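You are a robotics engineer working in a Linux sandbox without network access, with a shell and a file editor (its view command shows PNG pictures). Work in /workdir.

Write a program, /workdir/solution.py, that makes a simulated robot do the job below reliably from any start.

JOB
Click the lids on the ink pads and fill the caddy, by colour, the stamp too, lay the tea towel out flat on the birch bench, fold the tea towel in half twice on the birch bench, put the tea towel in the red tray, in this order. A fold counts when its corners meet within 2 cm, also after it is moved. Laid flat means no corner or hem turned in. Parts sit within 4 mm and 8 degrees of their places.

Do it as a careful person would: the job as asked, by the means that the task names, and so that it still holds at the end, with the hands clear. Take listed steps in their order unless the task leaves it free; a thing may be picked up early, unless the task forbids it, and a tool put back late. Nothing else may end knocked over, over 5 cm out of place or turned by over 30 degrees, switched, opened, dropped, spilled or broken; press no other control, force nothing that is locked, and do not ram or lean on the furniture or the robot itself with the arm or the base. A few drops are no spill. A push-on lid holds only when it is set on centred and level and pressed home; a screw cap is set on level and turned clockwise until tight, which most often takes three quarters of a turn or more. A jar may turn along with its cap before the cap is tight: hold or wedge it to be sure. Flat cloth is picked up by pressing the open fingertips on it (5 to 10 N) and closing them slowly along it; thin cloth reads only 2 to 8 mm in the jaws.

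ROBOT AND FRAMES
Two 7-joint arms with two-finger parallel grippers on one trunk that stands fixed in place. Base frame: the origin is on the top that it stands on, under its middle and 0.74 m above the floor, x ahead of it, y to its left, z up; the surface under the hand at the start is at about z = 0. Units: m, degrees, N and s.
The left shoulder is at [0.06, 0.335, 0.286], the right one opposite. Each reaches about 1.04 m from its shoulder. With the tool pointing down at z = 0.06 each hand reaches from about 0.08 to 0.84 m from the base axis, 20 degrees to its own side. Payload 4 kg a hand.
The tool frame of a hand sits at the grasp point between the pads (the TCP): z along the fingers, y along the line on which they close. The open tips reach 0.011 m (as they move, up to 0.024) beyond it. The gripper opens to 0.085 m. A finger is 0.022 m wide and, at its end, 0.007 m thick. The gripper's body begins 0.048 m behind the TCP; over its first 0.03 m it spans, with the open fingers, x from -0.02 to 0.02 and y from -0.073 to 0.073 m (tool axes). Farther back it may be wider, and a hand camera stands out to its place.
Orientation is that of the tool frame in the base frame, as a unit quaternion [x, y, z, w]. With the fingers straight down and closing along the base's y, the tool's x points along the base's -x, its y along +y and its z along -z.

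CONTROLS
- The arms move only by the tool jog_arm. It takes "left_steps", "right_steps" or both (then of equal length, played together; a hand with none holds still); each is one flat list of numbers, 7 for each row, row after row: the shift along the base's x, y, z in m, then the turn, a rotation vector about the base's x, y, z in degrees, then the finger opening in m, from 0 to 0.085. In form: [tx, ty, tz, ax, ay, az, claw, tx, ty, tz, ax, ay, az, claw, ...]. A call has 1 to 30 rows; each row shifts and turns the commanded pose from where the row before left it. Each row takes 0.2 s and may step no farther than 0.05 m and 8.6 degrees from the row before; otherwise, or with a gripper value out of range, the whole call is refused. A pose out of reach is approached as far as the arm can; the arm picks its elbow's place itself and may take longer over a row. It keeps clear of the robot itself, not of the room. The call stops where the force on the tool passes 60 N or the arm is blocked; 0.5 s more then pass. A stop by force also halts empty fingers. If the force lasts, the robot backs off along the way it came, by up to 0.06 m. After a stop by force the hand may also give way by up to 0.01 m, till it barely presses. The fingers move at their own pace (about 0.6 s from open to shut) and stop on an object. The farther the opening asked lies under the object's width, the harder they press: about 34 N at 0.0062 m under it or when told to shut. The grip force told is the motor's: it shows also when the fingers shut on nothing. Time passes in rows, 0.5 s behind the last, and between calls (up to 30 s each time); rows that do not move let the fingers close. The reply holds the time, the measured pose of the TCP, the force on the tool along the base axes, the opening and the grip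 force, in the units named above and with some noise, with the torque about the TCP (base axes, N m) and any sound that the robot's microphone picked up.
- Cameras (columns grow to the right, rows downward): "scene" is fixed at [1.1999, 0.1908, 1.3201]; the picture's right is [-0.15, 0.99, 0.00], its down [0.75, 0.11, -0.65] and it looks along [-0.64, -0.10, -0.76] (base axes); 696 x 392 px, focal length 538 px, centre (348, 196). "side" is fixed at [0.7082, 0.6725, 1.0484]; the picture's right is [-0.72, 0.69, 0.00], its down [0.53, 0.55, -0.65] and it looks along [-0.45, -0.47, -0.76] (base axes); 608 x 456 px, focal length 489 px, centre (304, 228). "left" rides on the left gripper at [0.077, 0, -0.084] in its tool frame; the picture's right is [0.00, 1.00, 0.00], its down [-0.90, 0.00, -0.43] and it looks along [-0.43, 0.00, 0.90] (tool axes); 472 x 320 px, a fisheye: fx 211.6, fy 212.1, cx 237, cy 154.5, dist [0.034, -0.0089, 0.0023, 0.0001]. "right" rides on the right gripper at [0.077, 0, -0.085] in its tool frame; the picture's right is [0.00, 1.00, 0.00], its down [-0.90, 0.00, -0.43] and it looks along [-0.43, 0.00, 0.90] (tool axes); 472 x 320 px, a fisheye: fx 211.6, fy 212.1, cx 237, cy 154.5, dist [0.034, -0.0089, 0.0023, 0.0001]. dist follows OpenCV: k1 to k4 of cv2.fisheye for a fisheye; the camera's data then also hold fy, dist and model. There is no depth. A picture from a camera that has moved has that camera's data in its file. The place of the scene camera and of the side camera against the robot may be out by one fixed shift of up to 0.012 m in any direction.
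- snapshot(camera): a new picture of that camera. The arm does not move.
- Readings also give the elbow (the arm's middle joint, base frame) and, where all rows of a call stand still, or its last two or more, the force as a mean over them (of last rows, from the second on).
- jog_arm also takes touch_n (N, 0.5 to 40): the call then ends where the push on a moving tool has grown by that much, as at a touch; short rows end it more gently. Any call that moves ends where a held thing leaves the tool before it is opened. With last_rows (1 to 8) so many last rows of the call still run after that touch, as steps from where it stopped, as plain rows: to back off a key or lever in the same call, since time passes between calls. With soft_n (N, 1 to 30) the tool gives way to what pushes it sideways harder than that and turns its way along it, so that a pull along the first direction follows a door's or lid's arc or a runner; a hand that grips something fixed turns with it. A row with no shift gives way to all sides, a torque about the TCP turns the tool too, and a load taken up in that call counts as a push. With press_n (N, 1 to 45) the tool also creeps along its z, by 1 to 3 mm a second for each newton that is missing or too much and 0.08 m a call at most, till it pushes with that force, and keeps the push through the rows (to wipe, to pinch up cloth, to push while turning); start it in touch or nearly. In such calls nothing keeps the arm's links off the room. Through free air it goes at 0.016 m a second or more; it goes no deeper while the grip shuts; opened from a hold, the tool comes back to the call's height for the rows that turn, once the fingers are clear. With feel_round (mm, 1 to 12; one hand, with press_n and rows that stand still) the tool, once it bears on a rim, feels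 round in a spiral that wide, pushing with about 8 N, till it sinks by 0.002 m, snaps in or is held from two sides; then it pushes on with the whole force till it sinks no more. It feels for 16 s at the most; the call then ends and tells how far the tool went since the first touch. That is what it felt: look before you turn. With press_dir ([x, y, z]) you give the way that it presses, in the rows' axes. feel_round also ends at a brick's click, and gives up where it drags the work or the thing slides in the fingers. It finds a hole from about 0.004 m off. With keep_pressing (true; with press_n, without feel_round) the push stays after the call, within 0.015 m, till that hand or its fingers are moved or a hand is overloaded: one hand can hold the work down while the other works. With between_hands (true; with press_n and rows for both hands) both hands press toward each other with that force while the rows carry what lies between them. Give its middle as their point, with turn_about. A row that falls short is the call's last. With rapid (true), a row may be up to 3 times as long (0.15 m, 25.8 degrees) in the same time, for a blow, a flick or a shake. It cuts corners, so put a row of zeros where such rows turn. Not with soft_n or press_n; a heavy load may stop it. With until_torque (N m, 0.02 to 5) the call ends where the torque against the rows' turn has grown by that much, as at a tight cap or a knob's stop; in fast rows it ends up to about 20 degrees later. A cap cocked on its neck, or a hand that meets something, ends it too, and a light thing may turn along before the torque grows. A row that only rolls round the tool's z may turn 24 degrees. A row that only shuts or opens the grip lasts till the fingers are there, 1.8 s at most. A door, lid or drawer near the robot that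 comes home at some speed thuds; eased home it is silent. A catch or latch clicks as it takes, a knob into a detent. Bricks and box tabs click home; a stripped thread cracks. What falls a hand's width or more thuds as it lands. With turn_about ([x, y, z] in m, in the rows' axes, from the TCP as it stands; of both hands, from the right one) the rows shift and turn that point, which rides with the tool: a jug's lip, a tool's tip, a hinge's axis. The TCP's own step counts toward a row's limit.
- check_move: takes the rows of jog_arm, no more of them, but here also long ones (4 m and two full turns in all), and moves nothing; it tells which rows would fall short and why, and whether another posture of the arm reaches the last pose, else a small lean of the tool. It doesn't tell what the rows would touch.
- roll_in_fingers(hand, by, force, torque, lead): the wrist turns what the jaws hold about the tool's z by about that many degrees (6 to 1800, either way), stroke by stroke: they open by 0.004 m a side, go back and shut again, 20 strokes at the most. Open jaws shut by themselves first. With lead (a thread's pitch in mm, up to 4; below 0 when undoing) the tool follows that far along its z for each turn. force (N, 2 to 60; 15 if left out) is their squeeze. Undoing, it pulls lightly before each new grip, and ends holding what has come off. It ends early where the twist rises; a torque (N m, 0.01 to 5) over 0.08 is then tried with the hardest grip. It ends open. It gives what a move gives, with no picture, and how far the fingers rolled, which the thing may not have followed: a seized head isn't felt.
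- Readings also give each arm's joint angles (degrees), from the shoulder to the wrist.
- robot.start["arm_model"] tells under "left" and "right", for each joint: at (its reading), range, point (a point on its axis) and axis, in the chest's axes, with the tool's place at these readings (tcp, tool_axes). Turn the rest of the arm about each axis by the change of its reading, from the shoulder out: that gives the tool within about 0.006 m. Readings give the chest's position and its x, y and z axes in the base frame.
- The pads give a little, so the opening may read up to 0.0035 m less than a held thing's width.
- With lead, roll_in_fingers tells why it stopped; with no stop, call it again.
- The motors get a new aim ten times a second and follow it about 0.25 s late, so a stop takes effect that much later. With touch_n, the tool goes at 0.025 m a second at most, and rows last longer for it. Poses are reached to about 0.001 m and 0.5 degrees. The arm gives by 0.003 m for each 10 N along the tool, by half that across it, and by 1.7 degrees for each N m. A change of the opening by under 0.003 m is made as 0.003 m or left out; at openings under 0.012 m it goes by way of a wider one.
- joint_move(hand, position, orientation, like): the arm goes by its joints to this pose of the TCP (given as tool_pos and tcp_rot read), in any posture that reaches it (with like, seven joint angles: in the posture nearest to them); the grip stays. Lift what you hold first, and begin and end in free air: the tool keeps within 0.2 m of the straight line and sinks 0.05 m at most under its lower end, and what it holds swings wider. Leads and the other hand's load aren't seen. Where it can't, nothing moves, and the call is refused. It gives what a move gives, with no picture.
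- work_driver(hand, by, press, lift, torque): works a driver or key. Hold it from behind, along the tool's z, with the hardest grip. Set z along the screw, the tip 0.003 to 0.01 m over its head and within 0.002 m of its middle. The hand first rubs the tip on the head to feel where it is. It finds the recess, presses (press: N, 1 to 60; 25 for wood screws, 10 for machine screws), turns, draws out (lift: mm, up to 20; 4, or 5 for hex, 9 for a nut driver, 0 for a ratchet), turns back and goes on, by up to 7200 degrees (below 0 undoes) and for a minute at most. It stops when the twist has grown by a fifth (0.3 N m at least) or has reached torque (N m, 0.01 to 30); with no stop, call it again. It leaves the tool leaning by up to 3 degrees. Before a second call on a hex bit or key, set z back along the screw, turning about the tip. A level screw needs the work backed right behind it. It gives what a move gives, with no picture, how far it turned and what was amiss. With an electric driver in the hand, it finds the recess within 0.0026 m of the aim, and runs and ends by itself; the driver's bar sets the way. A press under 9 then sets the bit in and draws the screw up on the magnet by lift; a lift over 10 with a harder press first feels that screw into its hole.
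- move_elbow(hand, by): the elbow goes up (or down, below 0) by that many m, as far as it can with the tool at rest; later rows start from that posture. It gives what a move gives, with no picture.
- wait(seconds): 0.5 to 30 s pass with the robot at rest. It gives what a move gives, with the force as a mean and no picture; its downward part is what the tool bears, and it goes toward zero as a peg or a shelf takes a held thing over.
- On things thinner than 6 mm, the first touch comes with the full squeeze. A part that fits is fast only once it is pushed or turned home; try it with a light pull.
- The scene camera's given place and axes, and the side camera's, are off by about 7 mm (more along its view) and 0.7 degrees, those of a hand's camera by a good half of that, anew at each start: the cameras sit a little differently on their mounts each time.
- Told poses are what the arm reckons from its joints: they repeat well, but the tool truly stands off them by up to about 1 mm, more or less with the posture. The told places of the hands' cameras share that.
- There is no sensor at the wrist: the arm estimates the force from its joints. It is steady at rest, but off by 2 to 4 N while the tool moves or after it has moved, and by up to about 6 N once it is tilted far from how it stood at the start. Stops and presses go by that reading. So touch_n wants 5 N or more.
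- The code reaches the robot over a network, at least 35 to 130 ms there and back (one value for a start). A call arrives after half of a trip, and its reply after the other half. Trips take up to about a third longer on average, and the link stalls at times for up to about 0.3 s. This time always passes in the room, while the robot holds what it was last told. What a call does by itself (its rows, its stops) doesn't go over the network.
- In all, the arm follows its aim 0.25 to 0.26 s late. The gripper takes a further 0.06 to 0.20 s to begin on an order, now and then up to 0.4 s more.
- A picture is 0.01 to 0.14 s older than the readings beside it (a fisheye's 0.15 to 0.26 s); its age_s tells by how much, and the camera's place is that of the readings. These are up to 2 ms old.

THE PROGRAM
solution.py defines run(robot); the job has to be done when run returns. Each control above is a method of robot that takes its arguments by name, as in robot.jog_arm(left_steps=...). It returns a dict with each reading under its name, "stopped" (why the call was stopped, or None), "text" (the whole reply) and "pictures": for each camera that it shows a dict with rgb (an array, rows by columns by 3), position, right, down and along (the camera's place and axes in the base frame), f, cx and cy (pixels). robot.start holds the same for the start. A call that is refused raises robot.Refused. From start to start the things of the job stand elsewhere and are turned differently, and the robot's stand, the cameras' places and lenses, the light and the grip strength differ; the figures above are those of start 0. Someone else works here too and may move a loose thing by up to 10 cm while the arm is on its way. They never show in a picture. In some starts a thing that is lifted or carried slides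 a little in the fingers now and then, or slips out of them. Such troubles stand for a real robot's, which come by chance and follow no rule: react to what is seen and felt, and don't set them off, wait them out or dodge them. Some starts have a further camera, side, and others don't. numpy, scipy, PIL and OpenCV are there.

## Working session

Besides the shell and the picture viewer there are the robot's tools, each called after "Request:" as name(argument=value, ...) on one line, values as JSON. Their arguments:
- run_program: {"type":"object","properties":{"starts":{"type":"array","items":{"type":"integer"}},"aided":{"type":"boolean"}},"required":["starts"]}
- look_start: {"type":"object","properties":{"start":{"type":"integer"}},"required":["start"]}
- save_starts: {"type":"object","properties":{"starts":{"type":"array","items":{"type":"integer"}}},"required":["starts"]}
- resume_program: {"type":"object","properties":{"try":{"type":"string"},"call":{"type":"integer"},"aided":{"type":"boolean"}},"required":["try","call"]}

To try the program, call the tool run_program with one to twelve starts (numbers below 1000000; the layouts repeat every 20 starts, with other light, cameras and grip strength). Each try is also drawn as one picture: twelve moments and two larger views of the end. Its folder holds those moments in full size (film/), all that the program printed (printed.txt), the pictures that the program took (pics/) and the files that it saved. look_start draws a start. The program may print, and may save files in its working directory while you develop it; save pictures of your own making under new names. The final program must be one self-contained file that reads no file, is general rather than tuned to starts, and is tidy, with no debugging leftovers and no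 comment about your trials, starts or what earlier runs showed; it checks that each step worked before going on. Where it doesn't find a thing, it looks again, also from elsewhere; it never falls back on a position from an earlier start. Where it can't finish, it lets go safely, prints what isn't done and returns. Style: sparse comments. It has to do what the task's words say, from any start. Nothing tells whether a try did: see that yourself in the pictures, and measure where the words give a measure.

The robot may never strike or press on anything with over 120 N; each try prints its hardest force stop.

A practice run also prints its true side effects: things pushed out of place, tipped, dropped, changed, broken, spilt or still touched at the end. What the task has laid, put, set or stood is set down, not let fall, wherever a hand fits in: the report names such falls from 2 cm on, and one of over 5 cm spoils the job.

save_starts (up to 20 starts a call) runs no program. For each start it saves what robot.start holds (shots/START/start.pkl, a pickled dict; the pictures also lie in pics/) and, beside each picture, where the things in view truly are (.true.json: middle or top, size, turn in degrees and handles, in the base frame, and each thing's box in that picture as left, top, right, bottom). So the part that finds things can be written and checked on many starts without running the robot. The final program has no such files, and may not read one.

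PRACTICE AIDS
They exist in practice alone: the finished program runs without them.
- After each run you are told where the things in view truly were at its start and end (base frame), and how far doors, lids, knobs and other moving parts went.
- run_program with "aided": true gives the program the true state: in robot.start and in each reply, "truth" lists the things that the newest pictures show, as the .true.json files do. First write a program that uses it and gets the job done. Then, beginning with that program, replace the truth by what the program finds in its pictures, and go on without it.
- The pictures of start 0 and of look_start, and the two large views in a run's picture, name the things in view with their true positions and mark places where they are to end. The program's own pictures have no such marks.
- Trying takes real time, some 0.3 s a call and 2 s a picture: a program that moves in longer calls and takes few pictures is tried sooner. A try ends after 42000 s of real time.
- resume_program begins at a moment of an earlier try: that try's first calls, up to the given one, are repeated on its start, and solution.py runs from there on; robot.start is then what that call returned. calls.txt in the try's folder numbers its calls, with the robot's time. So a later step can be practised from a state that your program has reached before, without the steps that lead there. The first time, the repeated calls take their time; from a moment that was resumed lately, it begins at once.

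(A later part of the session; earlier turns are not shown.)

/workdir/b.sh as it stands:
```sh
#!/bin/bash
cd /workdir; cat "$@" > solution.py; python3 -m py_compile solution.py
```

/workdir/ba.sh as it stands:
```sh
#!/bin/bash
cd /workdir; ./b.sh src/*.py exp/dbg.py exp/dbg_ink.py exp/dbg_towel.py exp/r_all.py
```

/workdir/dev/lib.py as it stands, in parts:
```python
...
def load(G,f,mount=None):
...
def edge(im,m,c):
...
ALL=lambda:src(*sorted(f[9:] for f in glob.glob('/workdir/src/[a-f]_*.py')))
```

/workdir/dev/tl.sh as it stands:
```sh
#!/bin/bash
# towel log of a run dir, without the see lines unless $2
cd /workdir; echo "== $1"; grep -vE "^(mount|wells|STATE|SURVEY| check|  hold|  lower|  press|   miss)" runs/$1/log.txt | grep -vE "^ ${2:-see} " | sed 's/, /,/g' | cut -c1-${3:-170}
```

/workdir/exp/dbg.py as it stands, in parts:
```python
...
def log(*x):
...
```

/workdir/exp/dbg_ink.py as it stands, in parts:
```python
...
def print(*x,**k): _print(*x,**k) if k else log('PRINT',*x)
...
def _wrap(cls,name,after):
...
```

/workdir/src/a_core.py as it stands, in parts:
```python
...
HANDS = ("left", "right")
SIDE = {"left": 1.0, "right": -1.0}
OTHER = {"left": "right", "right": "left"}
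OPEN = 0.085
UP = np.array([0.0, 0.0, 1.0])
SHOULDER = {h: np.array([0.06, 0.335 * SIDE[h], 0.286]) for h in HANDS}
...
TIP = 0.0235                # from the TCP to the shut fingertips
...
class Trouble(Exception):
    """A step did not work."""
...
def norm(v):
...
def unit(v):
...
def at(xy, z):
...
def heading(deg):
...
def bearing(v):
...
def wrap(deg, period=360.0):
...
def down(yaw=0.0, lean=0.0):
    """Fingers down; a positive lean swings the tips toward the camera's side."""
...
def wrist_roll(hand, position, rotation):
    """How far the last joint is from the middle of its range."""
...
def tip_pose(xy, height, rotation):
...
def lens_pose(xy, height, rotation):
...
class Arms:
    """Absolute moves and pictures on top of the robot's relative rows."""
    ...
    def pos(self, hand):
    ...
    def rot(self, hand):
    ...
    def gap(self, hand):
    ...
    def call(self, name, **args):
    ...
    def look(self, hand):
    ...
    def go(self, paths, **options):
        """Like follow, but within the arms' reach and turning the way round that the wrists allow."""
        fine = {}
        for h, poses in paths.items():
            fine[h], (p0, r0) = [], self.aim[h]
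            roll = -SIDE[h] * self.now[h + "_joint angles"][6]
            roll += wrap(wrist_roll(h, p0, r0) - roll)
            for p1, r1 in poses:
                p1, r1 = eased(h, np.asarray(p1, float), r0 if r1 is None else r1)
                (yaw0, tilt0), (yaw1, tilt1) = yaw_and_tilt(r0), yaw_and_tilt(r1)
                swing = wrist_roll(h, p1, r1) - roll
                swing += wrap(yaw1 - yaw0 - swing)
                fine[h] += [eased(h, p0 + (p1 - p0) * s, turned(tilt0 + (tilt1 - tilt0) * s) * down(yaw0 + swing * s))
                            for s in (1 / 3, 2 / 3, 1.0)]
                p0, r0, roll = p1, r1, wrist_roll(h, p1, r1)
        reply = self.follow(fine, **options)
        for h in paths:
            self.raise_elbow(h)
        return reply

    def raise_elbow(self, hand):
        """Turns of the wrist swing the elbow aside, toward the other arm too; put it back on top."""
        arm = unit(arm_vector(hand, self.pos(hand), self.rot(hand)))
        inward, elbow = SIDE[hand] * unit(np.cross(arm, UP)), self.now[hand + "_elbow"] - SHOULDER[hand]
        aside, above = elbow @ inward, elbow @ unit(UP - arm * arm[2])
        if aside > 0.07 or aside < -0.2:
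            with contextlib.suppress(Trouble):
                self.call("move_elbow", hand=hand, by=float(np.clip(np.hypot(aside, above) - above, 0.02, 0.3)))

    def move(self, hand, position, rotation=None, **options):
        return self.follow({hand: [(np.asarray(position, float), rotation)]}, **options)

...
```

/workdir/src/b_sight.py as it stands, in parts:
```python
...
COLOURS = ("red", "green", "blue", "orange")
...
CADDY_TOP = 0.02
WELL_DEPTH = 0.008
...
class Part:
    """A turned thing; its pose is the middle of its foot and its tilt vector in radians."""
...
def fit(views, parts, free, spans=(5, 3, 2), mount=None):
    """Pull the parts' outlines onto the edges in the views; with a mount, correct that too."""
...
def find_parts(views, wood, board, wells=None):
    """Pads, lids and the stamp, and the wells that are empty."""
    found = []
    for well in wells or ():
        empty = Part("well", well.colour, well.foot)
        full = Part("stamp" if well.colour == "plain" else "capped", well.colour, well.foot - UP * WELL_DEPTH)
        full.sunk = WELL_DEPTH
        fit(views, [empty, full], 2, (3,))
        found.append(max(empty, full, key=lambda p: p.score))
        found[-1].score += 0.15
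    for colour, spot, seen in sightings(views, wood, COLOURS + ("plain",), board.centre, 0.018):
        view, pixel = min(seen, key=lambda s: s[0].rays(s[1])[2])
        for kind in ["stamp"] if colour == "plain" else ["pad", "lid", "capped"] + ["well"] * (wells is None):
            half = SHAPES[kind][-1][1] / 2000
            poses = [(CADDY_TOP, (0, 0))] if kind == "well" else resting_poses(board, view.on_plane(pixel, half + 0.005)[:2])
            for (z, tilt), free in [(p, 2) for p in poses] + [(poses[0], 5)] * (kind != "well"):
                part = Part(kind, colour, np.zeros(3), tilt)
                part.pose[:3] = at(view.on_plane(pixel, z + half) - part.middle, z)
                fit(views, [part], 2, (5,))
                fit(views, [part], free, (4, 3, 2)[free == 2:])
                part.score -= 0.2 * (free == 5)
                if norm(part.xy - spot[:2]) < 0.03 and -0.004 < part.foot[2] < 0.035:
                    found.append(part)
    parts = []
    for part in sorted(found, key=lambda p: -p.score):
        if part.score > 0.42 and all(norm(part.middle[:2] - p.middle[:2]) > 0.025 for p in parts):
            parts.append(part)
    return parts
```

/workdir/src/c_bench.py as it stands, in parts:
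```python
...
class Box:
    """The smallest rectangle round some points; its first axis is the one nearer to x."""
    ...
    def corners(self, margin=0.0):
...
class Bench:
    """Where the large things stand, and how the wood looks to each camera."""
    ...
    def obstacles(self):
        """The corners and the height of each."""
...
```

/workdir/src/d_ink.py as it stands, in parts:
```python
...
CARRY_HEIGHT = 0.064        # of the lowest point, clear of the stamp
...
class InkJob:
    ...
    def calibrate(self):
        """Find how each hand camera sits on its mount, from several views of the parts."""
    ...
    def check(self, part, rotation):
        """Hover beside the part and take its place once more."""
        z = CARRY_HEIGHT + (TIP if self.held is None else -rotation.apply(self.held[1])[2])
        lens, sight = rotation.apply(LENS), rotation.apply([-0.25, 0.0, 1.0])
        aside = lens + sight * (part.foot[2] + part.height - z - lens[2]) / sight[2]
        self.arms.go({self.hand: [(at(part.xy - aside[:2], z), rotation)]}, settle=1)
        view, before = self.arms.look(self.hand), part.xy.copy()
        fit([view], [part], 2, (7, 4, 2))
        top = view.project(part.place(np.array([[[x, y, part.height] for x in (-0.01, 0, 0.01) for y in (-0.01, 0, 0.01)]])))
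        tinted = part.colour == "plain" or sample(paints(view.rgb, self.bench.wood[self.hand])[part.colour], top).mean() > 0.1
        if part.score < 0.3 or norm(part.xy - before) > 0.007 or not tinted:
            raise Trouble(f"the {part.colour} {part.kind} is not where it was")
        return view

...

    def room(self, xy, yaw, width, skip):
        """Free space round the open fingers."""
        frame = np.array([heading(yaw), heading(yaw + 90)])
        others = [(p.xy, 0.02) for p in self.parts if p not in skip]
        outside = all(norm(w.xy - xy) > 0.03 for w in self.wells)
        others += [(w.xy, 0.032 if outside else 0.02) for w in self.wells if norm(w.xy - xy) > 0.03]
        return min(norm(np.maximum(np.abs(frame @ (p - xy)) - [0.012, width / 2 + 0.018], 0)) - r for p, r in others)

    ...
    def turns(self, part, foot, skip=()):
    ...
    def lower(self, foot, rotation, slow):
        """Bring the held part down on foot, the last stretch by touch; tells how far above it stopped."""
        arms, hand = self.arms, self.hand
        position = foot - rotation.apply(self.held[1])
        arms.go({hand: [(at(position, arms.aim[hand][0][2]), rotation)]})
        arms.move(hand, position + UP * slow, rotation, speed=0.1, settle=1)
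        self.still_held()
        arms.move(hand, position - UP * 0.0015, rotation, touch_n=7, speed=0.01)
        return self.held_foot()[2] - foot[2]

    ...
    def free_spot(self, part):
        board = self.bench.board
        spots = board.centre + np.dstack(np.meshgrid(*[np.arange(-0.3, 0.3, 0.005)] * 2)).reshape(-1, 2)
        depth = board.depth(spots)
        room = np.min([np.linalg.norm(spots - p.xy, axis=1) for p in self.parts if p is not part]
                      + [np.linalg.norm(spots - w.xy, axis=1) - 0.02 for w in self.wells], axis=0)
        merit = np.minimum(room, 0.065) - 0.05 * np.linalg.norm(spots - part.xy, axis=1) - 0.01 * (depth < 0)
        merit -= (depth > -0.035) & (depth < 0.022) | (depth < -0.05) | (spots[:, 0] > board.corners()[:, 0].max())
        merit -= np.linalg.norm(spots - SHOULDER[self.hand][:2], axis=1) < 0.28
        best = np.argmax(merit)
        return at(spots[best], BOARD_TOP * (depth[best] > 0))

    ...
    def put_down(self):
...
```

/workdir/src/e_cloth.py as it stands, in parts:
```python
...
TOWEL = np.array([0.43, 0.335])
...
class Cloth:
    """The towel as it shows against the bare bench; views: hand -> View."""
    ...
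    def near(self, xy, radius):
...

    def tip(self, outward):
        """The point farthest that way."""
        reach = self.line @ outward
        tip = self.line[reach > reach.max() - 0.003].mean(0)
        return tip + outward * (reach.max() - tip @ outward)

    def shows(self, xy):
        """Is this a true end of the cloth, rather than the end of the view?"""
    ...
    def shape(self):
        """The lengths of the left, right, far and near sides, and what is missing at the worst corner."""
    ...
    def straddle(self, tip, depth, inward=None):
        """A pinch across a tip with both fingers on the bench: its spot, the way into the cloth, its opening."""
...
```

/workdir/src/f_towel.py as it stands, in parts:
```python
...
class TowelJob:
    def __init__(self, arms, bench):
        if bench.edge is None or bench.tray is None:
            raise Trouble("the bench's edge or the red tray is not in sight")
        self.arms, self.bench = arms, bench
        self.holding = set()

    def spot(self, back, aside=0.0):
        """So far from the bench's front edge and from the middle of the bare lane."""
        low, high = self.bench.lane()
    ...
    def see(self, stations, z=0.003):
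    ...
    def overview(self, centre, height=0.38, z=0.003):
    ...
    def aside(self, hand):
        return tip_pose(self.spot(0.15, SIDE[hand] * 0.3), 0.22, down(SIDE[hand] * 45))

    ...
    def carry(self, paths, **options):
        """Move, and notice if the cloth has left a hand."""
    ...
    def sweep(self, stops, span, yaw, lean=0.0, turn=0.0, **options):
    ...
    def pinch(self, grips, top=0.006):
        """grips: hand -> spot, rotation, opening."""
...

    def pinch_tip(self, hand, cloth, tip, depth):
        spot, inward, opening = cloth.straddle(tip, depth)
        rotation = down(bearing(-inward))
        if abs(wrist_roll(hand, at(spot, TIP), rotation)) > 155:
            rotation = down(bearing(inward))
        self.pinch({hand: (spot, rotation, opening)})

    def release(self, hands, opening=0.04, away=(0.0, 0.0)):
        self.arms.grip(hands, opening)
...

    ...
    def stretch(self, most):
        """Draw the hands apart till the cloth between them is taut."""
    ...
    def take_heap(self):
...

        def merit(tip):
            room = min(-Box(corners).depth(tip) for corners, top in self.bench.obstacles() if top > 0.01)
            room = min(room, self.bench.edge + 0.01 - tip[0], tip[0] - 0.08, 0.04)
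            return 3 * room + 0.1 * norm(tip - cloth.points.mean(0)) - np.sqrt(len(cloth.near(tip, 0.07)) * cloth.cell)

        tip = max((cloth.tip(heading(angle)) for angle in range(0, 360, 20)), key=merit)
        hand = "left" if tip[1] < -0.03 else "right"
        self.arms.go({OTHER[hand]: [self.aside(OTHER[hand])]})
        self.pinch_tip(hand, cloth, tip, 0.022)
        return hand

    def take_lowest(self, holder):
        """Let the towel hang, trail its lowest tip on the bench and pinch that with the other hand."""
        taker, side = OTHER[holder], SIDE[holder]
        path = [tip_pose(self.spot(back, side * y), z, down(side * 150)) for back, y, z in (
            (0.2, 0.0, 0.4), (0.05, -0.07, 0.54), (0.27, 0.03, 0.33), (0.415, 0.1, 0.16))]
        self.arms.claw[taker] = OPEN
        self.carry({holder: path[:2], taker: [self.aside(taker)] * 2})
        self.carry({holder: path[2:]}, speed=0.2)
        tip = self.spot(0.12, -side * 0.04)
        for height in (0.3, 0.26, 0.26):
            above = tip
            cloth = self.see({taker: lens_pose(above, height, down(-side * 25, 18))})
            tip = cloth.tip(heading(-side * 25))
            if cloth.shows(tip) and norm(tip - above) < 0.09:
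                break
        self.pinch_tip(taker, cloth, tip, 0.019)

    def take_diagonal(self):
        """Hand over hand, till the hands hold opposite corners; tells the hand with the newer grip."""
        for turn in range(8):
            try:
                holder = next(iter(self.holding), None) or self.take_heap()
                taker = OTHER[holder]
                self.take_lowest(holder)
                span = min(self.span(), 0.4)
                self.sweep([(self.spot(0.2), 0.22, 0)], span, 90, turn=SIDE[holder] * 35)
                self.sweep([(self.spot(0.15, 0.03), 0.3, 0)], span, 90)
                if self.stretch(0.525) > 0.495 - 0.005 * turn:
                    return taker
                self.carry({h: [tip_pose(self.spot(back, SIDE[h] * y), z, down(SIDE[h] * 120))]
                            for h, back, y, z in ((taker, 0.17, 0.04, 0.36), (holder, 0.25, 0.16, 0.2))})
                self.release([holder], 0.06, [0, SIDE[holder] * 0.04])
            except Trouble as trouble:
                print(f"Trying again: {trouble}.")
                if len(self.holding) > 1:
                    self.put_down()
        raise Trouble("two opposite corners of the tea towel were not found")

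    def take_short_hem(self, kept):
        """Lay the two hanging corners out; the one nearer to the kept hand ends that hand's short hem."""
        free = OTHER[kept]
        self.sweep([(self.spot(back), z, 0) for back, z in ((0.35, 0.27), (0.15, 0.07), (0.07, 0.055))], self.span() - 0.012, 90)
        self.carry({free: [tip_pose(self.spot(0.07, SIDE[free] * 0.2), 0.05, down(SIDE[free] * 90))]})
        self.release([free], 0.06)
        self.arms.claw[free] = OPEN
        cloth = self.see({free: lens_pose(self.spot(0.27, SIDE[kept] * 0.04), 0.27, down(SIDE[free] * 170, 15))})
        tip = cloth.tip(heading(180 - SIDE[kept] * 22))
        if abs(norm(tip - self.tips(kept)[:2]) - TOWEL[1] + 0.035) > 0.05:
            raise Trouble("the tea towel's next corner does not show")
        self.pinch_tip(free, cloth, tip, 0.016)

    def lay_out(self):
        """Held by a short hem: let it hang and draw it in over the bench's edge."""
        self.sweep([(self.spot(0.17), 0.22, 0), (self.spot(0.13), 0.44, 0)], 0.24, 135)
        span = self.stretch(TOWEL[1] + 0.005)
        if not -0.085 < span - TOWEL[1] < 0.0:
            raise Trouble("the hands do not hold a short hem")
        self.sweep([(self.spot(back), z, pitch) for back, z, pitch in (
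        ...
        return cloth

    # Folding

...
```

```bash
cd /workdir; python3 - <<'EOF'
import sys; sys.path.insert(0,'dev')
from lib import *
S=pickle.load(open('shots/10/start.pkl','rb')); m=S['arm_model']['right']
print([j['range'] for j in m['joints']] if 'joints' in m else m.keys())
for s in (0,1,4,7,10,15):
    J={h:[] for h in('left','right')}
    for f in sorted(glob.glob(f'runs/047_start{s}/v*.pkl')):
        d=pickle.load(open(f,'rb'))
        for h in J:
            j=d[h+'_joint angles']; J[h].append(j)
            if (abs(j[0])>100 or j[1]<0 or abs(j[2])>100) and s==10: print(s,f[-8:-4],h[0],np.round(j).astype(int).tolist(),np.round(d[h+'_tool_pos'],2).tolist())
    for h in J: print(s,h[0],np.min(J[h],0).astype(int).tolist(),np.max(J[h],0).astype(int).tolist())
EOF
```

```text
dict_keys(['at', 'range', 'point', 'axis', 'slides', 'tcp', 'tool_axes'])
0 l [-19, -3, -39, 26, -26, 28, -95] [95, 63, 34, 132, 25, 98, 151]
0 r [-46, -3, -59, 56, -28, 32, -162] [98, 55, 29, 132, 40, 94, 168]
1 l [-14, -2, -36, 28, -29, 28, -94] [106, 62, 38, 132, 23, 96, 150]
1 r [-49, -2, -63, 72, -23, 29, -155] [93, 58, 29, 132, 40, 94, 162]
4 l [-73, -2, -78, 28, -34, 13, -96] [66, 87, 23, 131, 11, 94, 149]
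4 r [-73, -7, -73, 49, -29, 19, -164] [85, 84, 26, 139, 32, 95, 171]
7 l [-32, -2, -61, 28, -42, 15, -92] [95, 83, 33, 137, 21, 97, 152]
7 r [-58, -3, -67, 50, -28, 13, -144] [103, 84, 36, 138, 41, 94, 162]
10 0002 l [-72, 9, -103, 87, 8, 95, 139] [0.33, 0.22, 0.42]
10 0002 r [-13, -3, -32, 88, -2, 94, 151] [0.33, -0.22, 0.42]
10 0003 l [-72, 9, -103, 87, 8, 95, 139] [0.33, 0.22, 0.42]
10 0003 r [-13, -3, -32, 88, -2, 94, 151] [0.33, -0.22, 0.42]
10 0007 l [-123, -60, -151, 29, -32, 100, 136] [0.42, -0.21, 0.2]
10 0010 l [-127, -46, -170, 82, -47, 38, 77] [0.41, -0.25, 0.12]
10 0013 l [-115, -55, -157, 50, -15, 75, -49] [0.42, -0.22, 0.15]
10 0016 l [-120, -56, -170, 53, -20, 71, -92] [0.36, -0.26, 0.12]
10 0019 l [-164, -2, -155, 110, -1, 68, 99] [0.36, 0.35, 0.28]
10 0021 l [-164, -2, -155, 110, -1, 68, 99] [0.36, 0.35, 0.28]
10 0023 l [-164, -2, -155, 110, -1, 68, 99] [0.36, 0.35, 0.28]
10 0025 l [-164, -2, -155, 110, -1, 68, 99] [0.36, 0.35, 0.28]
10 0027 l [-164, -2, -155, 110, -1, 68, 99] [0.36, 0.35, 0.28]
10 0029 l [-164, -2, -155, 110, -1, 68, 99] [0.36, 0.35, 0.28]
10 0031 l [-164, -2, -155, 110, -1, 68, 99] [0.36, 0.35, 0.28]
10 0033 l [-164, -2, -155, 110, -1, 68, 99] [0.36, 0.35, 0.28]
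10 0035 l [-164, -2, -155, 110, -1, 68, 99] [0.36, 0.35, 0.28]
10 0037 l [-164, -2, -155, 110, -1, 68, 99] [0.36, 0.35, 0.28]
10 0039 l [-164, -2, -155, 110, -1, 68, 99] [0.36, 0.35, 0.28]
10 0050 l [-164, -2, -154, 110, -1, 68, 99] [0.36, 0.35, 0.28]
10 0061 l [-164, -2, -154, 110, -1, 68, 99] [0.36, 0.35, 0.28]
10 0072 l [-164, -2, -154, 110, -1, 68, 99] [0.36, 0.35, 0.28]
10 0074 l [-164, -2, -154, 110, -1, 68, 99] [0.36, 0.35, 0.28]
10 0076 l [-164, -2, -154, 110, -1, 68, 99] [0.36, 0.35, 0.28]
10 0078 l [-164, -2, -154, 110, -1, 68, 99] [0.36, 0.35, 0.28]
10 0080 l [-164, -2, -154, 110, -1, 68, 99] [0.36, 0.35, 0.28]
10 0086 l [-163, -2, -154, 110, -1, 68, 99] [0.36, 0.35, 0.28]
10 0095 l [-163, -2, -154, 110, -1, 68, 99] [0.36, 0.35, 0.28]
10 0101 l [-163, -2, -154, 110, -1, 68, 99] [0.36, 0.35, 0.28]
10 0110 l [-163, -2, -154, 110, -1, 68, 99] [0.36, 0.35, 0.28]
10 0116 l [-163, -2, -154, 110, -1, 68, 99] [0.36, 0.35, 0.28]
10 0125 l [-163, -2, -154, 110, -1, 68, 99] [0.36, 0.35, 0.28]
10 0131 l [-163, -2, -154, 110, -1, 68, 99] [0.36, 0.35, 0.28]
10 0144 l [-163, -2, -154, 110, -1, 68, 99] [0.36, 0.35, 0.28]
10 0146 l [-163, -2, -154, 110, -1, 68, 99] [0.36, 0.35, 0.28]
10 0148 l [-163, -2, -154, 110, -1, 68, 99] [0.36, 0.35, 0.28]
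10 0150 l [-163, -2, -154, 110, -1, 68, 99] [0.36, 0.35, 0.28]
10 0152 l [-163, -2, -154, 110, -1, 68, 99] [0.36, 0.35, 0.28]
10 0158 l [-163, -2, -154, 110, -1, 68, 99] [0.36, 0.35, 0.28]
10 0166 l [-163, -2, -154, 110, -1, 68, 99] [0.36, 0.35, 0.28]
10 0174 l [-163, -2, -154, 110, -1, 68, 99] [0.36, 0.35, 0.28]
10 0183 l [-163, -2, -153, 110, -1, 68, 99] [0.36, 0.35, 0.28]
10 0189 l [-163, -2, -153, 110, -1, 68, 99] [0.36, 0.35, 0.28]
10 0196 l [-163, -2, -153, 110, -1, 68, 99] [0.36, 0.35, 0.28]
10 0202 l [-163, -2, -153, 110, -1, 68, 99] [0.36, 0.35, 0.28]
10 0209 l [-163, -2, -153, 110, -1, 68, 99] [0.36, 0.35, 0.28]
10 0215 l [-163, -2, -153, 110, -1, 68, 99] [0.36, 0.35, 0.28]
10 0222 l [-163, -2, -153, 110, -1, 68, 99] [0.36, 0.35, 0.28]
10 0224 l [-163, -2, -153, 110, -1, 68, 99] [0.36, 0.35, 0.28]
10 0226 l [-163, -2, -153, 110, -1, 68, 99] [0.36, 0.35, 0.28]
10 0228 l [-162, -2, -153, 110, -1, 68, 100] [0.36, 0.35, 0.28]
10 0230 l [-140, 0, -157, 112, -13, 64, 78] [0.33, 0.16, 0.28]
10 0231 l [-140, 0, -157, 112, -13, 64, 78] [0.33, 0.16, 0.28]
10 0242 l [-145, -42, -159, 71, -26, 84, 144] [0.48, 0.04, 0.2]
10 0242 r [51, 0, -17, 134, 0, 46, -38] [0.14, -0.12, 0.18]
10 0245 l [-133, -40, -159, 82, -29, 73, 137] [0.39, -0.04, 0.16]
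10 0245 r [51, 0, -17, 134, 0, 46, -38] [0.14, -0.12, 0.18]
10 0263 l [-81, -6, -146, 127, -4, 48, -32] [0.14, 0.08, 0.18]
10 0281 l [-85, -23, -150, 111, 2, 40, -58] [0.23, -0.05, 0.17]
10 0289 l [-127, 0, -144, 113, -13, 64, 78] [0.33, 0.16, 0.28]
10 0289 r [37, -1, 15, 114, -12, 63, 73] [0.33, -0.16, 0.28]
10 0290 l [-127, 0, -144, 113, -13, 64, 78] [0.33, 0.16, 0.28]
10 0290 r [37, -1, 15, 114, -12, 63, 73] [0.33, -0.16, 0.28]
10 0300 l [-145, -42, -158, 71, -26, 85, 144] [0.48, 0.04, 0.2]
10 0300 r [86, -2, 17, 135, 1, 46, -39] [0.14, -0.12, 0.18]
10 0319 l [-162, -35, -168, 106, -11, 40, 91] [0.49, 0.24, 0.08]
10 0328 l [-113, -2, -130, 112, -14, 64, 79] [0.33, 0.16, 0.28]
10 0329 l [-113, -2, -130, 112, -14, 64, 79] [0.33, 0.16, 0.28]
10 0340 l [-82, -6, -146, 127, -4, 48, -32] [0.14, 0.08, 0.18]
10 0357 l [-144, -42, -157, 71, -27, 84, 145] [0.48, 0.04, 0.2]
10 0357 r [51, 0, -17, 133, 0, 48, -38] [0.14, -0.12, 0.18]
10 0359 l [-149, -59, -152, 43, -35, 96, 143] [0.58, 0.02, 0.16]
10 0359 r [51, 0, -17, 133, 0, 48, -38] [0.14, -0.12, 0.18]
10 0378 l [-162, -35, -167, 106, -11, 40, 91] [0.49, 0.24, 0.08]
10 0378 r [109, 20, 46, 120, -2, 37, -55] [0.23, 0.01, 0.17]
10 0393 l [-112, -2, -129, 112, -14, 64, 78] [0.33, 0.16, 0.28]
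10 0394 l [-112, -2, -129, 112, -14, 64, 78] [0.33, 0.16, 0.28]
10 0405 l [-79, -6, -144, 128, -5, 47, -31] [0.14, 0.08, 0.18]
10 0407 l [-79, -6, -144, 128, -5, 47, -31] [0.14, 0.08, 0.18]
10 0424 l [-84, -23, -148, 111, 0, 40, -57] [0.24, -0.05, 0.17]
10 0432 l [-127, 0, -144, 113, -13, 64, 78] [0.33, 0.16, 0.28]
10 0432 r [17, 0, -5, 113, -12, 63, 73] [0.33, -0.16, 0.28]
10 0433 l [-127, 0, -144, 113, -13, 64, 78] [0.33, 0.16, 0.28]
10 0433 r [17, 0, -5, 113, -12, 63, 73] [0.33, -0.16, 0.28]
10 0443 l [-145, -42, -158, 71, -27, 85, 144] [0.48, 0.04, 0.2]
10 0443 r [57, -1, -11, 134, -1, 46, -38] [0.14, -0.12, 0.18]
10 0462 l [-78, -6, -142, 127, -6, 48, -30] [0.14, 0.08, 0.18]
10 0480 l [-88, -23, -153, 111, 4, 40, -61] [0.24, -0.05, 0.17]
10 0495 l [-109, -2, -129, 111, -15, 64, 76] [0.32, 0.14, 0.28]
10 0495 r [56, -4, 36, 116, -10, 63, 74] [0.32, -0.18, 0.28]
10 0496 l [-109, -2, -129, 111, -15, 64, 76] [0.32, 0.14, 0.28]
10 0496 r [56, -4, 36, 116, -10, 63, 74] [0.32, -0.18, 0.28]
10 0500 l [-109, -1, -127, 112, -14, 64, 78] [0.33, 0.16, 0.28]
10 0500 r [57, -1, 35, 114, -12, 63, 73] [0.33, -0.16, 0.28]
10 0501 l [-109, -1, -127, 112, -14, 64, 78] [0.33, 0.16, 0.28]
10 0501 r [57, -1, 35, 114, -12, 63, 73] [0.33, -0.16, 0.28]
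10 0512 l [-63, -8, -125, 128, -9, 48, -26] [0.14, 0.08, 0.18]
10 0531 l [-144, -42, -157, 71, -27, 85, 145] [0.48, 0.04, 0.2]
10 0531 r [103, -3, 34, 135, 2, 47, -40] [0.14, -0.12, 0.18]
10 0550 l [-162, -35, -167, 106, -12, 40, 91] [0.49, 0.23, 0.08]
10 0550 r [175, -42, 94, 123, 60, 65, -78] [0.31, -0.06, 0.16]
10 l [-164, -60, -170, 29, -46, 37, -92] [-63, 8, -103, 127, 8, 99, 144]
10 r [-48, -42, -50, 74, -24, 36, -147] [175, 56, 94, 135, 60, 94, 162]
15 l [-8, -2, -33, 28, -28, 27, -91] [88, 62, 20, 130, 20, 97, 150]
15 r [-66, -4, -75, 73, -21, 28, -140] [68, 54, 36, 133, 31, 94, 165]
```

```bash
cd /workdir && dev/tl.sh 047_start7 xx 130 | grep -v elbow | sed -n '/SPREAD False 341/,/pinch c 4[01]/p' | uniq | awk 'NR<8||NR>20'; python3 dev/mont.py tmp/a.png 4 0.7 $(ls runs/047_start7/f03[4-9]*.jpg | sed -n '2,5p;12,16p' | head -8)
```

```text
SPREAD False 341 608.0
PRINT Starting on the tea towel again: the tea towel's next corner does not show.
 trouble c 342 t 608.0 [[494,-251,63],[314,-89,13],[510,201,1],[424,98,2]] 0.51 0.079
 see c 349 t 622.9 [[325,-5,40],[352,4,13],[445,103,1],[282,8,13]] 0.18 0.073
 pinch c 355 [('r',[267.0,14.0],176,83,0.0051)]
 see c 359 t 648.8 [[302,-3,8],[212,-97,125],[169,-78,7],[164,-94,152]] 0.13 0.202
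PRINT Trying again: the tea towel is not in sight.
PRINT Trying again: the tea towel is not in sight.
SPREAD False 387 720.7
PRINT Starting on the tea towel again: two opposite corners of the tea towel were not found.
 trouble c 388 t 720.7 [[259,-4,5],[220,-115,121],[163,-84,1],[164,-90,151]] 0.12 0.208
 see c 396 t 733.8 [[323,87,5],[384,50,1],[319,24,1],[347,14,43]] 0.14 0.09
 pinch c 402 [('l',[290.0,-39.0],90,60,0.0)]
```

View /workdir/tmp/a.png

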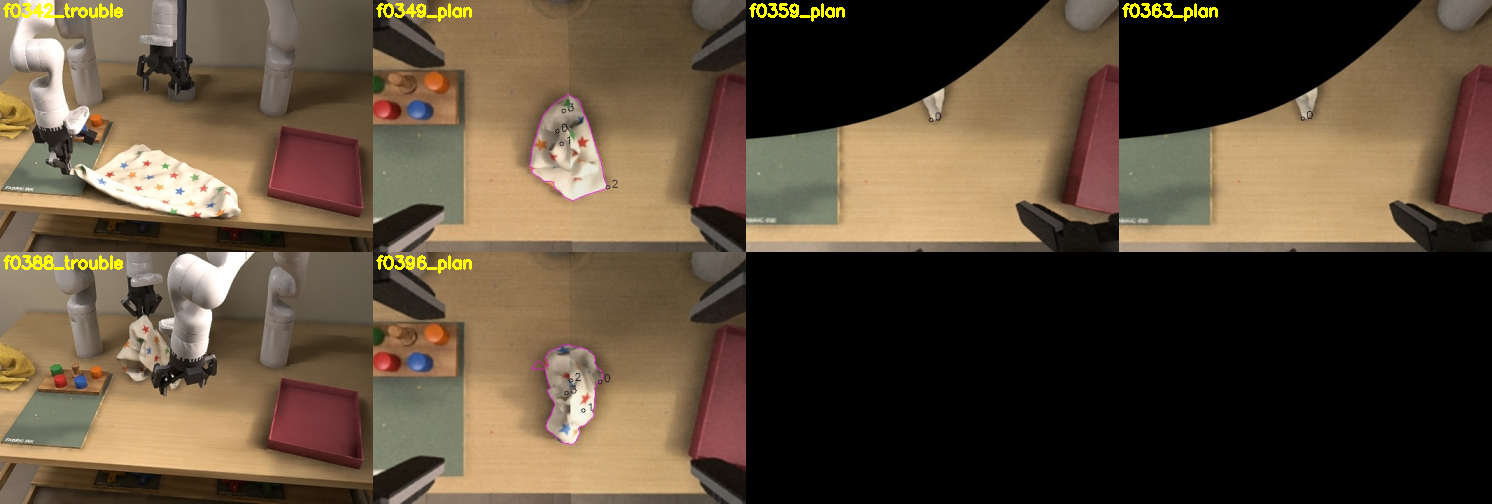

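```bash
cd /workdir && dev/tl.sh 047_start10 xx 150 | grep -v elbow | grep -B4 -A3 "SPREAD False 385"; cat > dev/wells.py <<'EOF'
import sys,re; sys.path.insert(0,'dev')
from lib import *
G=ALL(); globals().update(G)
for run in sys.argv[1:]:
    L=open(f'runs/{run}/log.txt').read()
    W=eval(re.search(r'^wells (.*)',L,re.M)[1]); C={c[0]:c for c in COLOURS+('plain',)}
    fs=sorted(glob.glob(f'runs/{run}/v*.pkl')); S=re.findall(r'^SURVEY (\d+)',L,re.M)
    for n in S[1:]:
        V=[load(G,f) for f in [f for f in fs if int(f[-8:-4])<=int(n)][-4:]]; out=[]
        for c,xy,_ in W:
            foot=at(np.array(xy)/1000,CADDY_TOP); e=Part('well',C[c],foot); f=Part('stamp' if c=='p' else 'capped',C[c],foot-UP*WELL_DEPTH); f.sunk=WELL_DEPTH
            fit(V,[e,f],2,(3,)); out.append('%s %2d/%2d'%(c,e.score*100,f.score*100))
        print(run,n,*out,sep='  ')
EOF
python3 dev/wells.py 047_start{0,4,7,15}
```

```text
 stretch 0.5239 [0.0028,0.0032] [-0.3 -2.5  0.4]
 taut c 370 t 586.4 [[407,-256,332],[404,-75,97],[404,293,299],[387,66,100]] 0.12 0.332
 see c 378 t 600.8 [[566,-250,32],[316,-106,5],[485,258,59],[303,41,10]] 0.52 0.08
 pinch c 385 [('r',[321.0,44.0],171,76,0.0)]
SPREAD False 385 615.2
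PRINT Starting on the tea towel again: the tea towel is not in the fingers.
 trouble c 386 t 615.2 [[566,-250,33],[316,-107,5],[485,258,59],[334,43,32]] 0.51 0.08
   !! 387 616.3 jog_arm ['stopped in row 3 (right hand): the held thing left the tool; the commanded pose is now the measured one']
047_start0  76  r 61/19  g 58/ 0  o 47/ 0  b 59/26  p 50/25
047_start0  158  r 69/22  g 70/ 9  o 65/23  b 68/12  p 73/28
047_start0  224  r 35/69  g 35/53  o 67/12  b 39/53  p 54/64
047_start0  245  r 41/59  g 35/70  o 53/70  b 39/50  p 49/54
047_start4  85  g 85/ 0  r 91/14  b 93/19  o 96/ 0  p 88/17
047_start4  161  g 89/12  r 89/16  b 79/22  o 89/21  p 78/27
047_start4  239  g 44/77  r 43/82  b 39/71  o 45/69  p 52/49
047_start4  355  g 33/87  r 44/70  b 41/65  o 54/73  p 46/53
047_start7  52  r 81/17  b 76/13  o 87/19  g 80/23  p 77/29
047_start7  122  r 82/14  b 79/19  o 87/11  g 85/15  p 77/32
047_start7  199  r 38/80  b 39/72  o 44/73  g 44/79  p 54/56
047_start15  102  g 78/27  b 66/18  r 76/20  o 80/16  p 65/30
047_start15  171  g 35/69  b 33/47  r 32/57  o 39/69  p 47/31
047_start15  179  g 36/64  b 37/56  r 37/67  o 39/69  p 59/41
047_start15  187  g 41/73  b 36/51  r 35/66  o 49/67  p 52/46
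047_start15  195  g 43/67  b 28/60  r 36/62  o 33/66  p 55/23
047_start15  203  g 40/72  b 34/65  r 36/61  o 49/69  p 55/29
047_start15  211  g 42/73  b 31/52  r 33/54  o 42/73  p 48/45
047_start15  219  g 40/71  b 36/62  r 33/76  o 40/82  p 68/42
047_start15  227  g 45/80  b 40/58  r 35/78  o 50/85  p 50/39
047_start15  235  g 40/76  b 31/52  r 31/59  o 44/69  p 55/39
047_start15  243  g 42/68  b 40/61  r 36/74  o 40/76  p 61/42
047_start15  251  g 41/70  b 37/50  r 32/58  o 54/83  p 45/46
```

```bash
cd /workdir && cp src/f_towel.py exp/f_towel_047.py && python3 - <<'EOF'
def sub(f,*pairs):
    s=open(f).read()
    for a,b in pairs:
        if isinstance(a,tuple): a=s[s.index(a[0]):s.index(a[1])]
        assert a in s,a
        s=s.replace(a,b)
    open(f,'w').write(s)
open('dev/ed.py','w').write('''def sub(f,*pairs):
    s=open(f).read()
    for a,b in pairs:
        if isinstance(a,tuple): i=s.index(a[0]); a=s[i:s.index(a[1],i) if a[1] else None]
        assert a in s,a
        s=s.replace(a,b)
    open(f,'w').write(s)
''')
sub('src/a_core.py',
('''            self.raise_elbow(h)
        return reply
''','''            self.raise_elbow(h)
            self.unwind(h)
        return reply

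    def unwind(self, hand):
        """With the upper arm upright, joints 1 and 3 drift against each other; undo that while the hand is free."""
        like = list(self.now[hand + "_joint angles"])
        if abs(like[2]) > (55 if abs(like[1]) < 15 else 95) and self.gap(hand) > 0.08 and self.pos(hand)[2] > 0.18:
            like[:3] = wrap(like[0] - like[2]), like[1] * np.cos(np.radians(like[2])), 0
            with contextlib.suppress(Trouble):
                self.call("joint_move", hand=hand, position=self.pos(hand).tolist(),
                          orientation=self.rot(hand).as_quat().tolist(), like=[float(a) for a in like])
                self.aim[hand] = self.pos(hand), self.rot(hand)
'''))
sub('src/b_sight.py',
('''        found.append(max(empty, full, key=lambda p: p.score))
        found[-1].score += 0.15
''','''        found.append(full if full.score > empty.score + 0.08 else empty)
        found[-1].score += 0.15
'''))
sub('src/d_ink.py',
('''        self.arms.go({self.hand: [(at(part.xy - aside[:2], z), rotation)]}, settle=1)
''','''        self.travel(at(part.xy - aside[:2], z), rotation)
'''),
('''    def room(self, xy''','''    def travel(self, position, rotation):
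        """In an arc, since a leaning hand dips as it turns."""
        start = self.arms.aim[self.hand][0]
        above = [(at(p, max(p[2], CARRY_HEIGHT + 0.07)), r) for p, r in ((start, None), (position, rotation))]
        self.arms.go({self.hand: above + [(position, rotation)]}, settle=1)

    def room(self, xy'''),
('''        arms.go({hand: [(at(position, arms.aim[hand][0][2]), rotation)]})
''','''        if norm((position - arms.pos(hand))[:2]) > 0.07 or (rotation * arms.rot(hand).inv()).magnitude() > 0.3:
            self.travel(at(position, arms.aim[hand][0][2]), rotation)
        arms.move(hand, at(position, arms.aim[hand][0][2]), rotation, speed=0.12)
'''),
('''                      + [np.linalg.norm(spots - w.xy, axis=1) - 0.02 for w in self.wells], axis=0)''','''                      + [np.linalg.norm(spots - w.xy, axis=1) - 0.02 for w in self.wells], axis=0)'''))
sub('src/e_cloth.py',
('''    def tip(self, outward):
        """The point farthest that way."""
        reach = self.line @ outward
        tip = self.line[reach > reach.max() - 0.003].mean(0)
''','''    def tip(self, outward, around=None):
        """The point farthest that way."""
        line = self.line
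        if around is not None:
            distance = np.linalg.norm(line - around, axis=1)
            line = line[distance < distance.min() + 0.04]
        reach = line @ outward
        tip = line[reach > reach.max() - 0.003].mean(0)
'''))
sub('src/f_towel.py',
('''        self.holding = set()

    def spot''','''        self.holding = set()
        self.tried = []

    def spot'''),
("self.spot(0.15, SIDE[hand] * 0.3), 0.22","self.spot(0.13, SIDE[hand] * 0.38), 0.22"),
(("    def pinch_tip(","    def release("),'''    def pinch_tips(self, cloth, tips, depth):
        grips = {}
        for hand, tip in tips.items():
            spot, inward, opening = cloth.straddle(tip, depth)
            way = -1 if abs(wrist_roll(hand, at(spot, TIP), down(bearing(-inward)))) < 155 else 1
            grips[hand] = spot, down(bearing(way * inward)), opening
        self.pinch(grips)

'''),
(("        def merit(tip):","    def take_diagonal("),'''        def merit(tip):
            room = [-Box(corners).depth(tip) for corners, top in self.bench.obstacles() if top > 0.01]
            room += [norm(tip - SHOULDER[h][:2]) - 0.2 for h in HANDS] + [norm(tip - p) for p in self.tried[-2:]]
            room = min(*room, self.bench.edge + 0.01 - tip[0], tip[0] - 0.08, 0.04)
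            return 3 * room + 0.1 * norm(tip - cloth.points.mean(0)) - np.sqrt(len(cloth.near(tip, 0.07)) * cloth.cell)

        tip = max((cloth.tip(heading(angle)) for angle in range(0, 360, 20)), key=merit)
        self.tried.append(tip)
        hand = "left" if tip[1] > 0.04 else "right"
        if norm(tip - SHOULDER[hand][:2]) < 0.29:
            hand = OTHER[hand]
        self.arms.go({OTHER[hand]: [self.aside(OTHER[hand])]})
        self.pinch_tips(cloth, {hand: tip}, 0.022)
        return hand

    def take_lowest(self, holder):
        """Let the towel hang, trail its lowest tip on the bench and pinch that with the other hand."""
        taker, side = OTHER[holder], SIDE[holder]
        path = [tip_pose(self.spot(back, side * y), z, down(side * 150)) for back, y, z in (
            (0.2, 0.0, 0.42), (0.03, -0.08, 0.55), (0.24, 0.02, 0.46), (0.36, 0.075, 0.33), (0.415, 0.1, 0.16))]
        self.arms.claw[taker] = OPEN
        self.carry({holder: path[:2], taker: [self.aside(taker)] * 2})
        self.carry({holder: path[2:]}, speed=0.2)
        cloth, tip = None, self.spot(0.14, -side * 0.04)
        for height in (0.3, 0.26, 0.26):
            above, tip = tip, self.spot(0.24, -side * 0.02)
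            with contextlib.suppress(Trouble):
                cloth = self.see({taker: lens_pose(above, height, down(-side * 25, 18))})
                tip = cloth.tip(heading(-side * 25))
                if cloth.shows(tip) and norm(tip - above) < 0.09:
                    return self.pinch_tips(cloth, {taker: tip}, 0.019)
        raise Trouble("the tea towel's lowest tip does not show")

'''),
(("    def take_diagonal(","    # Folding"),'''    def take_diagonal(self):
        """Hand over hand, till the hands hold opposite corners."""
        for turn in range(9):
            try:
                holder = next(iter(self.holding), None) or self.take_heap()
                taker = OTHER[holder]
                self.take_lowest(holder)
                span = min(self.span(), 0.4)
                self.sweep([(self.spot(0.2), 0.22, 0)], span, 90, turn=SIDE[holder] * 35)
                self.sweep([(self.spot(0.15, 0.03), 0.3, 0)], span, 90)
                if self.stretch(0.525) > 0.51 - 0.004 * turn:
                    return
                self.carry({h: [tip_pose(self.spot(back, SIDE[h] * y), z, down(SIDE[h] * 120))]
                            for h, back, y, z in ((taker, 0.17, 0.04, 0.36), (holder, 0.25, 0.16, 0.2))})
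                self.release([holder], 0.06, [0, SIDE[holder] * 0.04])
            except Trouble as trouble:
                print(f"Trying again: {trouble}.")
                if len(self.holding) > 1 or turn % 2:
                    self.put_down()
        raise Trouble("two opposite corners of the tea towel were not found")

    def take_short_hem(self):
        """Trail the two hanging corners; the one that sticks out most ends the short hem of the nearer hand."""
        span = self.span() - 0.012
        self.sweep([(self.spot(0.3, 0.02), 0.29, 0)], span, 90)
        self.sweep([(self.spot(0.12, 0.01), 0.2, 10), (self.spot(0.0), 0.08, 20)], span, 90, 30, settle=1)
        tip = Cloth(self.bench, {h: self.arms.look(h) for h in HANDS}).tip(heading(180))
        kept, free = sorted(HANDS, key=lambda h: norm(self.tips(h)[:2] - tip))
        self.carry({free: [tip_pose(self.spot(0.02, SIDE[free] * 0.21), 0.055, down(SIDE[free] * 90))],
                    kept: [tip_pose(self.tips(kept)[:2] - [0.01, 0], 0.06, down(SIDE[kept] * 90))]})
        self.release([free], 0.06)
        for depth in (0.016, 0.022):
            self.arms.claw[free] = OPEN
            cloth = self.see({free: lens_pose(tip, 0.27, down(SIDE[free] * 170, 15))})
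            tip = cloth.tip(heading(180), tip)
            with contextlib.suppress(Trouble):
                return self.pinch_tips(cloth, {free: tip}, depth)
        raise Trouble("the tea towel's next corner is not in the fingers")

    def hang(self, yaw):
        self.sweep([(self.spot(0.17), 0.22, 0), (self.spot(0.13), 0.44, 0)], 0.24, yaw)
        span = self.stretch(TOWEL[1] + 0.005)
        if not -0.1 < span - TOWEL[1] < 0.0:
            raise Trouble("the hands do not hold a short hem")
        return span - 0.006

    def lay_out(self):
        """Held by a short hem: let it hang and draw it in over the bench's edge."""
        self.sweep([(self.spot(back), z, pitch) for back, z, pitch in (
            (-0.045, 0.43, -20), (-0.045, 0.31, -10), (0.255, 0.06, 0), (0.425, 0.016, 15))], self.hang(135), 135)
        self.release(HANDS)
        return self.overview(self.spot(0.235))

    def lay_back(self):
        """Held by the far hem: trail the near one, so that its corners open."""
        self.sweep([(self.spot(back), z, 0) for back, z in (
            (0.28, 0.45), (0.08, 0.37), (-0.03, 0.25), (0.08, 0.12), (0.04, 0.03))], self.hang(60), 60)
        self.release(HANDS)
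        return self.overview(self.spot(0.235))

    def take_hem(self, cloth, way):
        tips = {h: cloth.tip(unit([way, SIDE[h]] @ cloth.box.axes)) for h in HANDS}
        if abs(norm(tips["left"] - tips["right"]) - TOWEL[1]) > 0.04:
            raise Trouble("the tea towel does not lie flat")
        self.pinch_tips(cloth, tips, 0.016)

    def spread(self):
        self.take_diagonal()
        self.take_short_hem()
        for again in range(3):
            cloth = self.lay_out()
            with contextlib.suppress(Trouble):
                sides, missing = cloth.shape()
                if cloth.area > 0.95 * TOWEL.prod() and missing < 0.009 and np.abs(sides - np.repeat(TOWEL, 2)).max() < 0.014 + 0.004 * again:
                    return
            self.take_hem(cloth, 1)
            self.take_hem(self.lay_back(), -1)
        raise Trouble("the tea towel does not lie flat")

'''))
EOF
cat > exp/r_sp.py <<'EOF'

def _shape(c,tag):
    log('VARIANT',tag)
    with contextlib.suppress(Trouble): c.shape()
    return c
def _spread(self):
    self.take_diagonal(); self.take_short_hem(); c=_shape(self.lay_out(),'first')
    self.take_hem(c,1); c=_shape(self.lay_out(),'flip')
    self.take_hem(c,1); self.take_hem(self.lay_back(),-1); c=_shape(self.lay_out(),'back')
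    if c.area<0.9*TOWEL.prod(): raise Trouble('not flat')
TowelJob.spread=_spread
LIMIT=2700
EOF
sed -i "/'lay_out'/d; /'stretch'/d" exp/r_all.py; sed -i 's/exp\/r_all.py/exp\/r_all.py "$@"/' ba.sh
cat > exp/x.py <<'EOF'
_wrap(Arms,'unwind',lambda s,r,h:log(_C[0],s.now['clock'],h,s.now[h+'_joint angles']))
def run(robot):
    a=Arms(robot); b=Bench(a); i=InkJob(a,b); i.calibrate()
EOF
./ba.sh exp/x.py
```

```text
(no output)
```

Request:
run_program(starts=[10], aided=true)

```text
start 10: the program ran to its end; ended at 45 s after 23 calls; force stops 0; side effects: none; picture: runs/048_start10/film.png
truly, at the start (base frame, m): round ink pad middle [0.352, -0.387, 0.02], turned 90.0 degrees; round ink pad middle [0.419, -0.282, 0.02], turned -56.0 degrees; round ink pad middle [0.484, -0.315, 0.02], turned 90.0 degrees; round ink pad middle [0.352, -0.243, 0.02], turned 90.0 degrees; star stamp middle [0.427, -0.348, 0.031], turned 144.0 degrees; ink pad lid middle [0.528, -0.218, 0.012], turned -78.0 degrees; ink pad lid middle [0.424, -0.428, 0.014], turned 73.0 degrees; ink pad lid middle [0.352, -0.315, 0.014], turned -90.0 degrees; ink pad lid middle [0.535, -0.376, 0.012], turned 47.0 degrees; tea towel middle [0.267, 0.042, 0.019], its own corners [[0.363, 0.098, 0.001], [0.285, 0.042, 0.001], [0.182, 0.103, 0.001], [0.269, -0.029, 0.001]], 22% lying open; birch bench top [0.165, 0.03, 0.0], turned 90.0 degrees; towel tray top [0.327, 0.335, 0.004], turned 66.0 degrees; red tray middle [0.327, 0.335, 0.018], turned 66.0 degrees; ink board middle [0.36, -0.315, 0.003], turned 90.0 degrees; ink caddy middle [0.258, -0.315, 0.013], turned 90.0 degrees
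truly, at the end (base frame, m): round ink pad middle [0.352, -0.387, 0.02], turned 90.0 degrees; round ink pad middle [0.419, -0.282, 0.02], turned -56.0 degrees; round ink pad middle [0.484, -0.315, 0.02], turned 90.0 degrees; round ink pad middle [0.352, -0.243, 0.02], turned 90.0 degrees; star stamp middle [0.427, -0.348, 0.031], turned 144.0 degrees; ink pad lid middle [0.528, -0.218, 0.012], turned -78.0 degrees; ink pad lid middle [0.424, -0.428, 0.014], turned 73.0 degrees; ink pad lid middle [0.352, -0.315, 0.014], turned -90.0 degrees; ink pad lid middle [0.535, -0.376, 0.012], turned 47.0 degrees; tea towel middle [0.267, 0.042, 0.019], its own corners [[0.363, 0.098, 0.001], [0.285, 0.042, 0.001], [0.182, 0.103, 0.001], [0.269, -0.029, 0.001]], 22% lying open; birch bench top [0.165, 0.03, 0.0], turned 90.0 degrees; towel tray top [0.327, 0.335, 0.004], turned 66.0 degrees; ink board middle [0.36, -0.315, 0.003], turned 90.0 degrees; red tray middle [0.327, 0.335, 0.018], turned 66.0 degrees; ink caddy middle [0.258, -0.315, 0.013], turned 90.0 degrees; yellow t-shirt middle [0.209, -0.57, 0.032], its own corners (two of the hem, then the upper outer ends) [[0.205, -0.491, 0.001], [0.213, -0.563, 0.001], [0.111, -0.619, 0.001], [0.286, -0.515, 0.001]], the middle of its top edge [0.187, -0.654, 0.005], 20% lying open
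```

```bash
cd /workdir && cut -c1-170 runs/048*/log.txt | head -12; head -4 runs/048*/calls.txt
```

```text
2 7.4 left [24.3, -3.0, 2.7, 88.7, -0.1, 94.3, 148.4]
2 7.4 right [-12.8, -2.5, -32.5, 87.8, -1.2, 94.3, 150.1]
5 11.3 right [-38.4, 11.4, -0.9, 98.9, -0.1, 69.7, 127.6]
6 14.7 left [51.2, 59.7, -6.2, 29.0, -2.8, 96.3, 124.9]
8 17.9 left [49.7, 45.6, -1.6, 82.3, -33.4, 32.7, 64.5]
 elbow 11 l 0.023 [ 0.17 -0.01  0.51] [0.2  0.02 0.53] 1.5
11 22.7 left [66.3, 54.2, 19.4, 51.0, -12.0, 73.7, -51.8]
13 24.8 left [65.7, 56.7, 20.5, 52.3, -28.3, 73.2, -90.8]
15 31.0 left [11.6, 0.7, 16.6, 111.2, -0.6, 68.2, 95.1]
16 33.6 right [-3.0, 13.4, -16.0, 123.3, 12.0, 45.5, 68.7]
18 37.4 right [6.0, 19.2, 3.4, 111.0, -2.9, 54.8, -11.1]
20 42.5 right [-35.8, 47.6, -36.3, 88.6, 14.2, 67.1, 133.3]
1 1.9 s jog_arm
2 7.4 s joint_move
3 7.6 s snapshot
4 7.7 s snapshot
```

```bash
cd /workdir && ./ba.sh exp/r_sp.py
```

```text
(no output)
```

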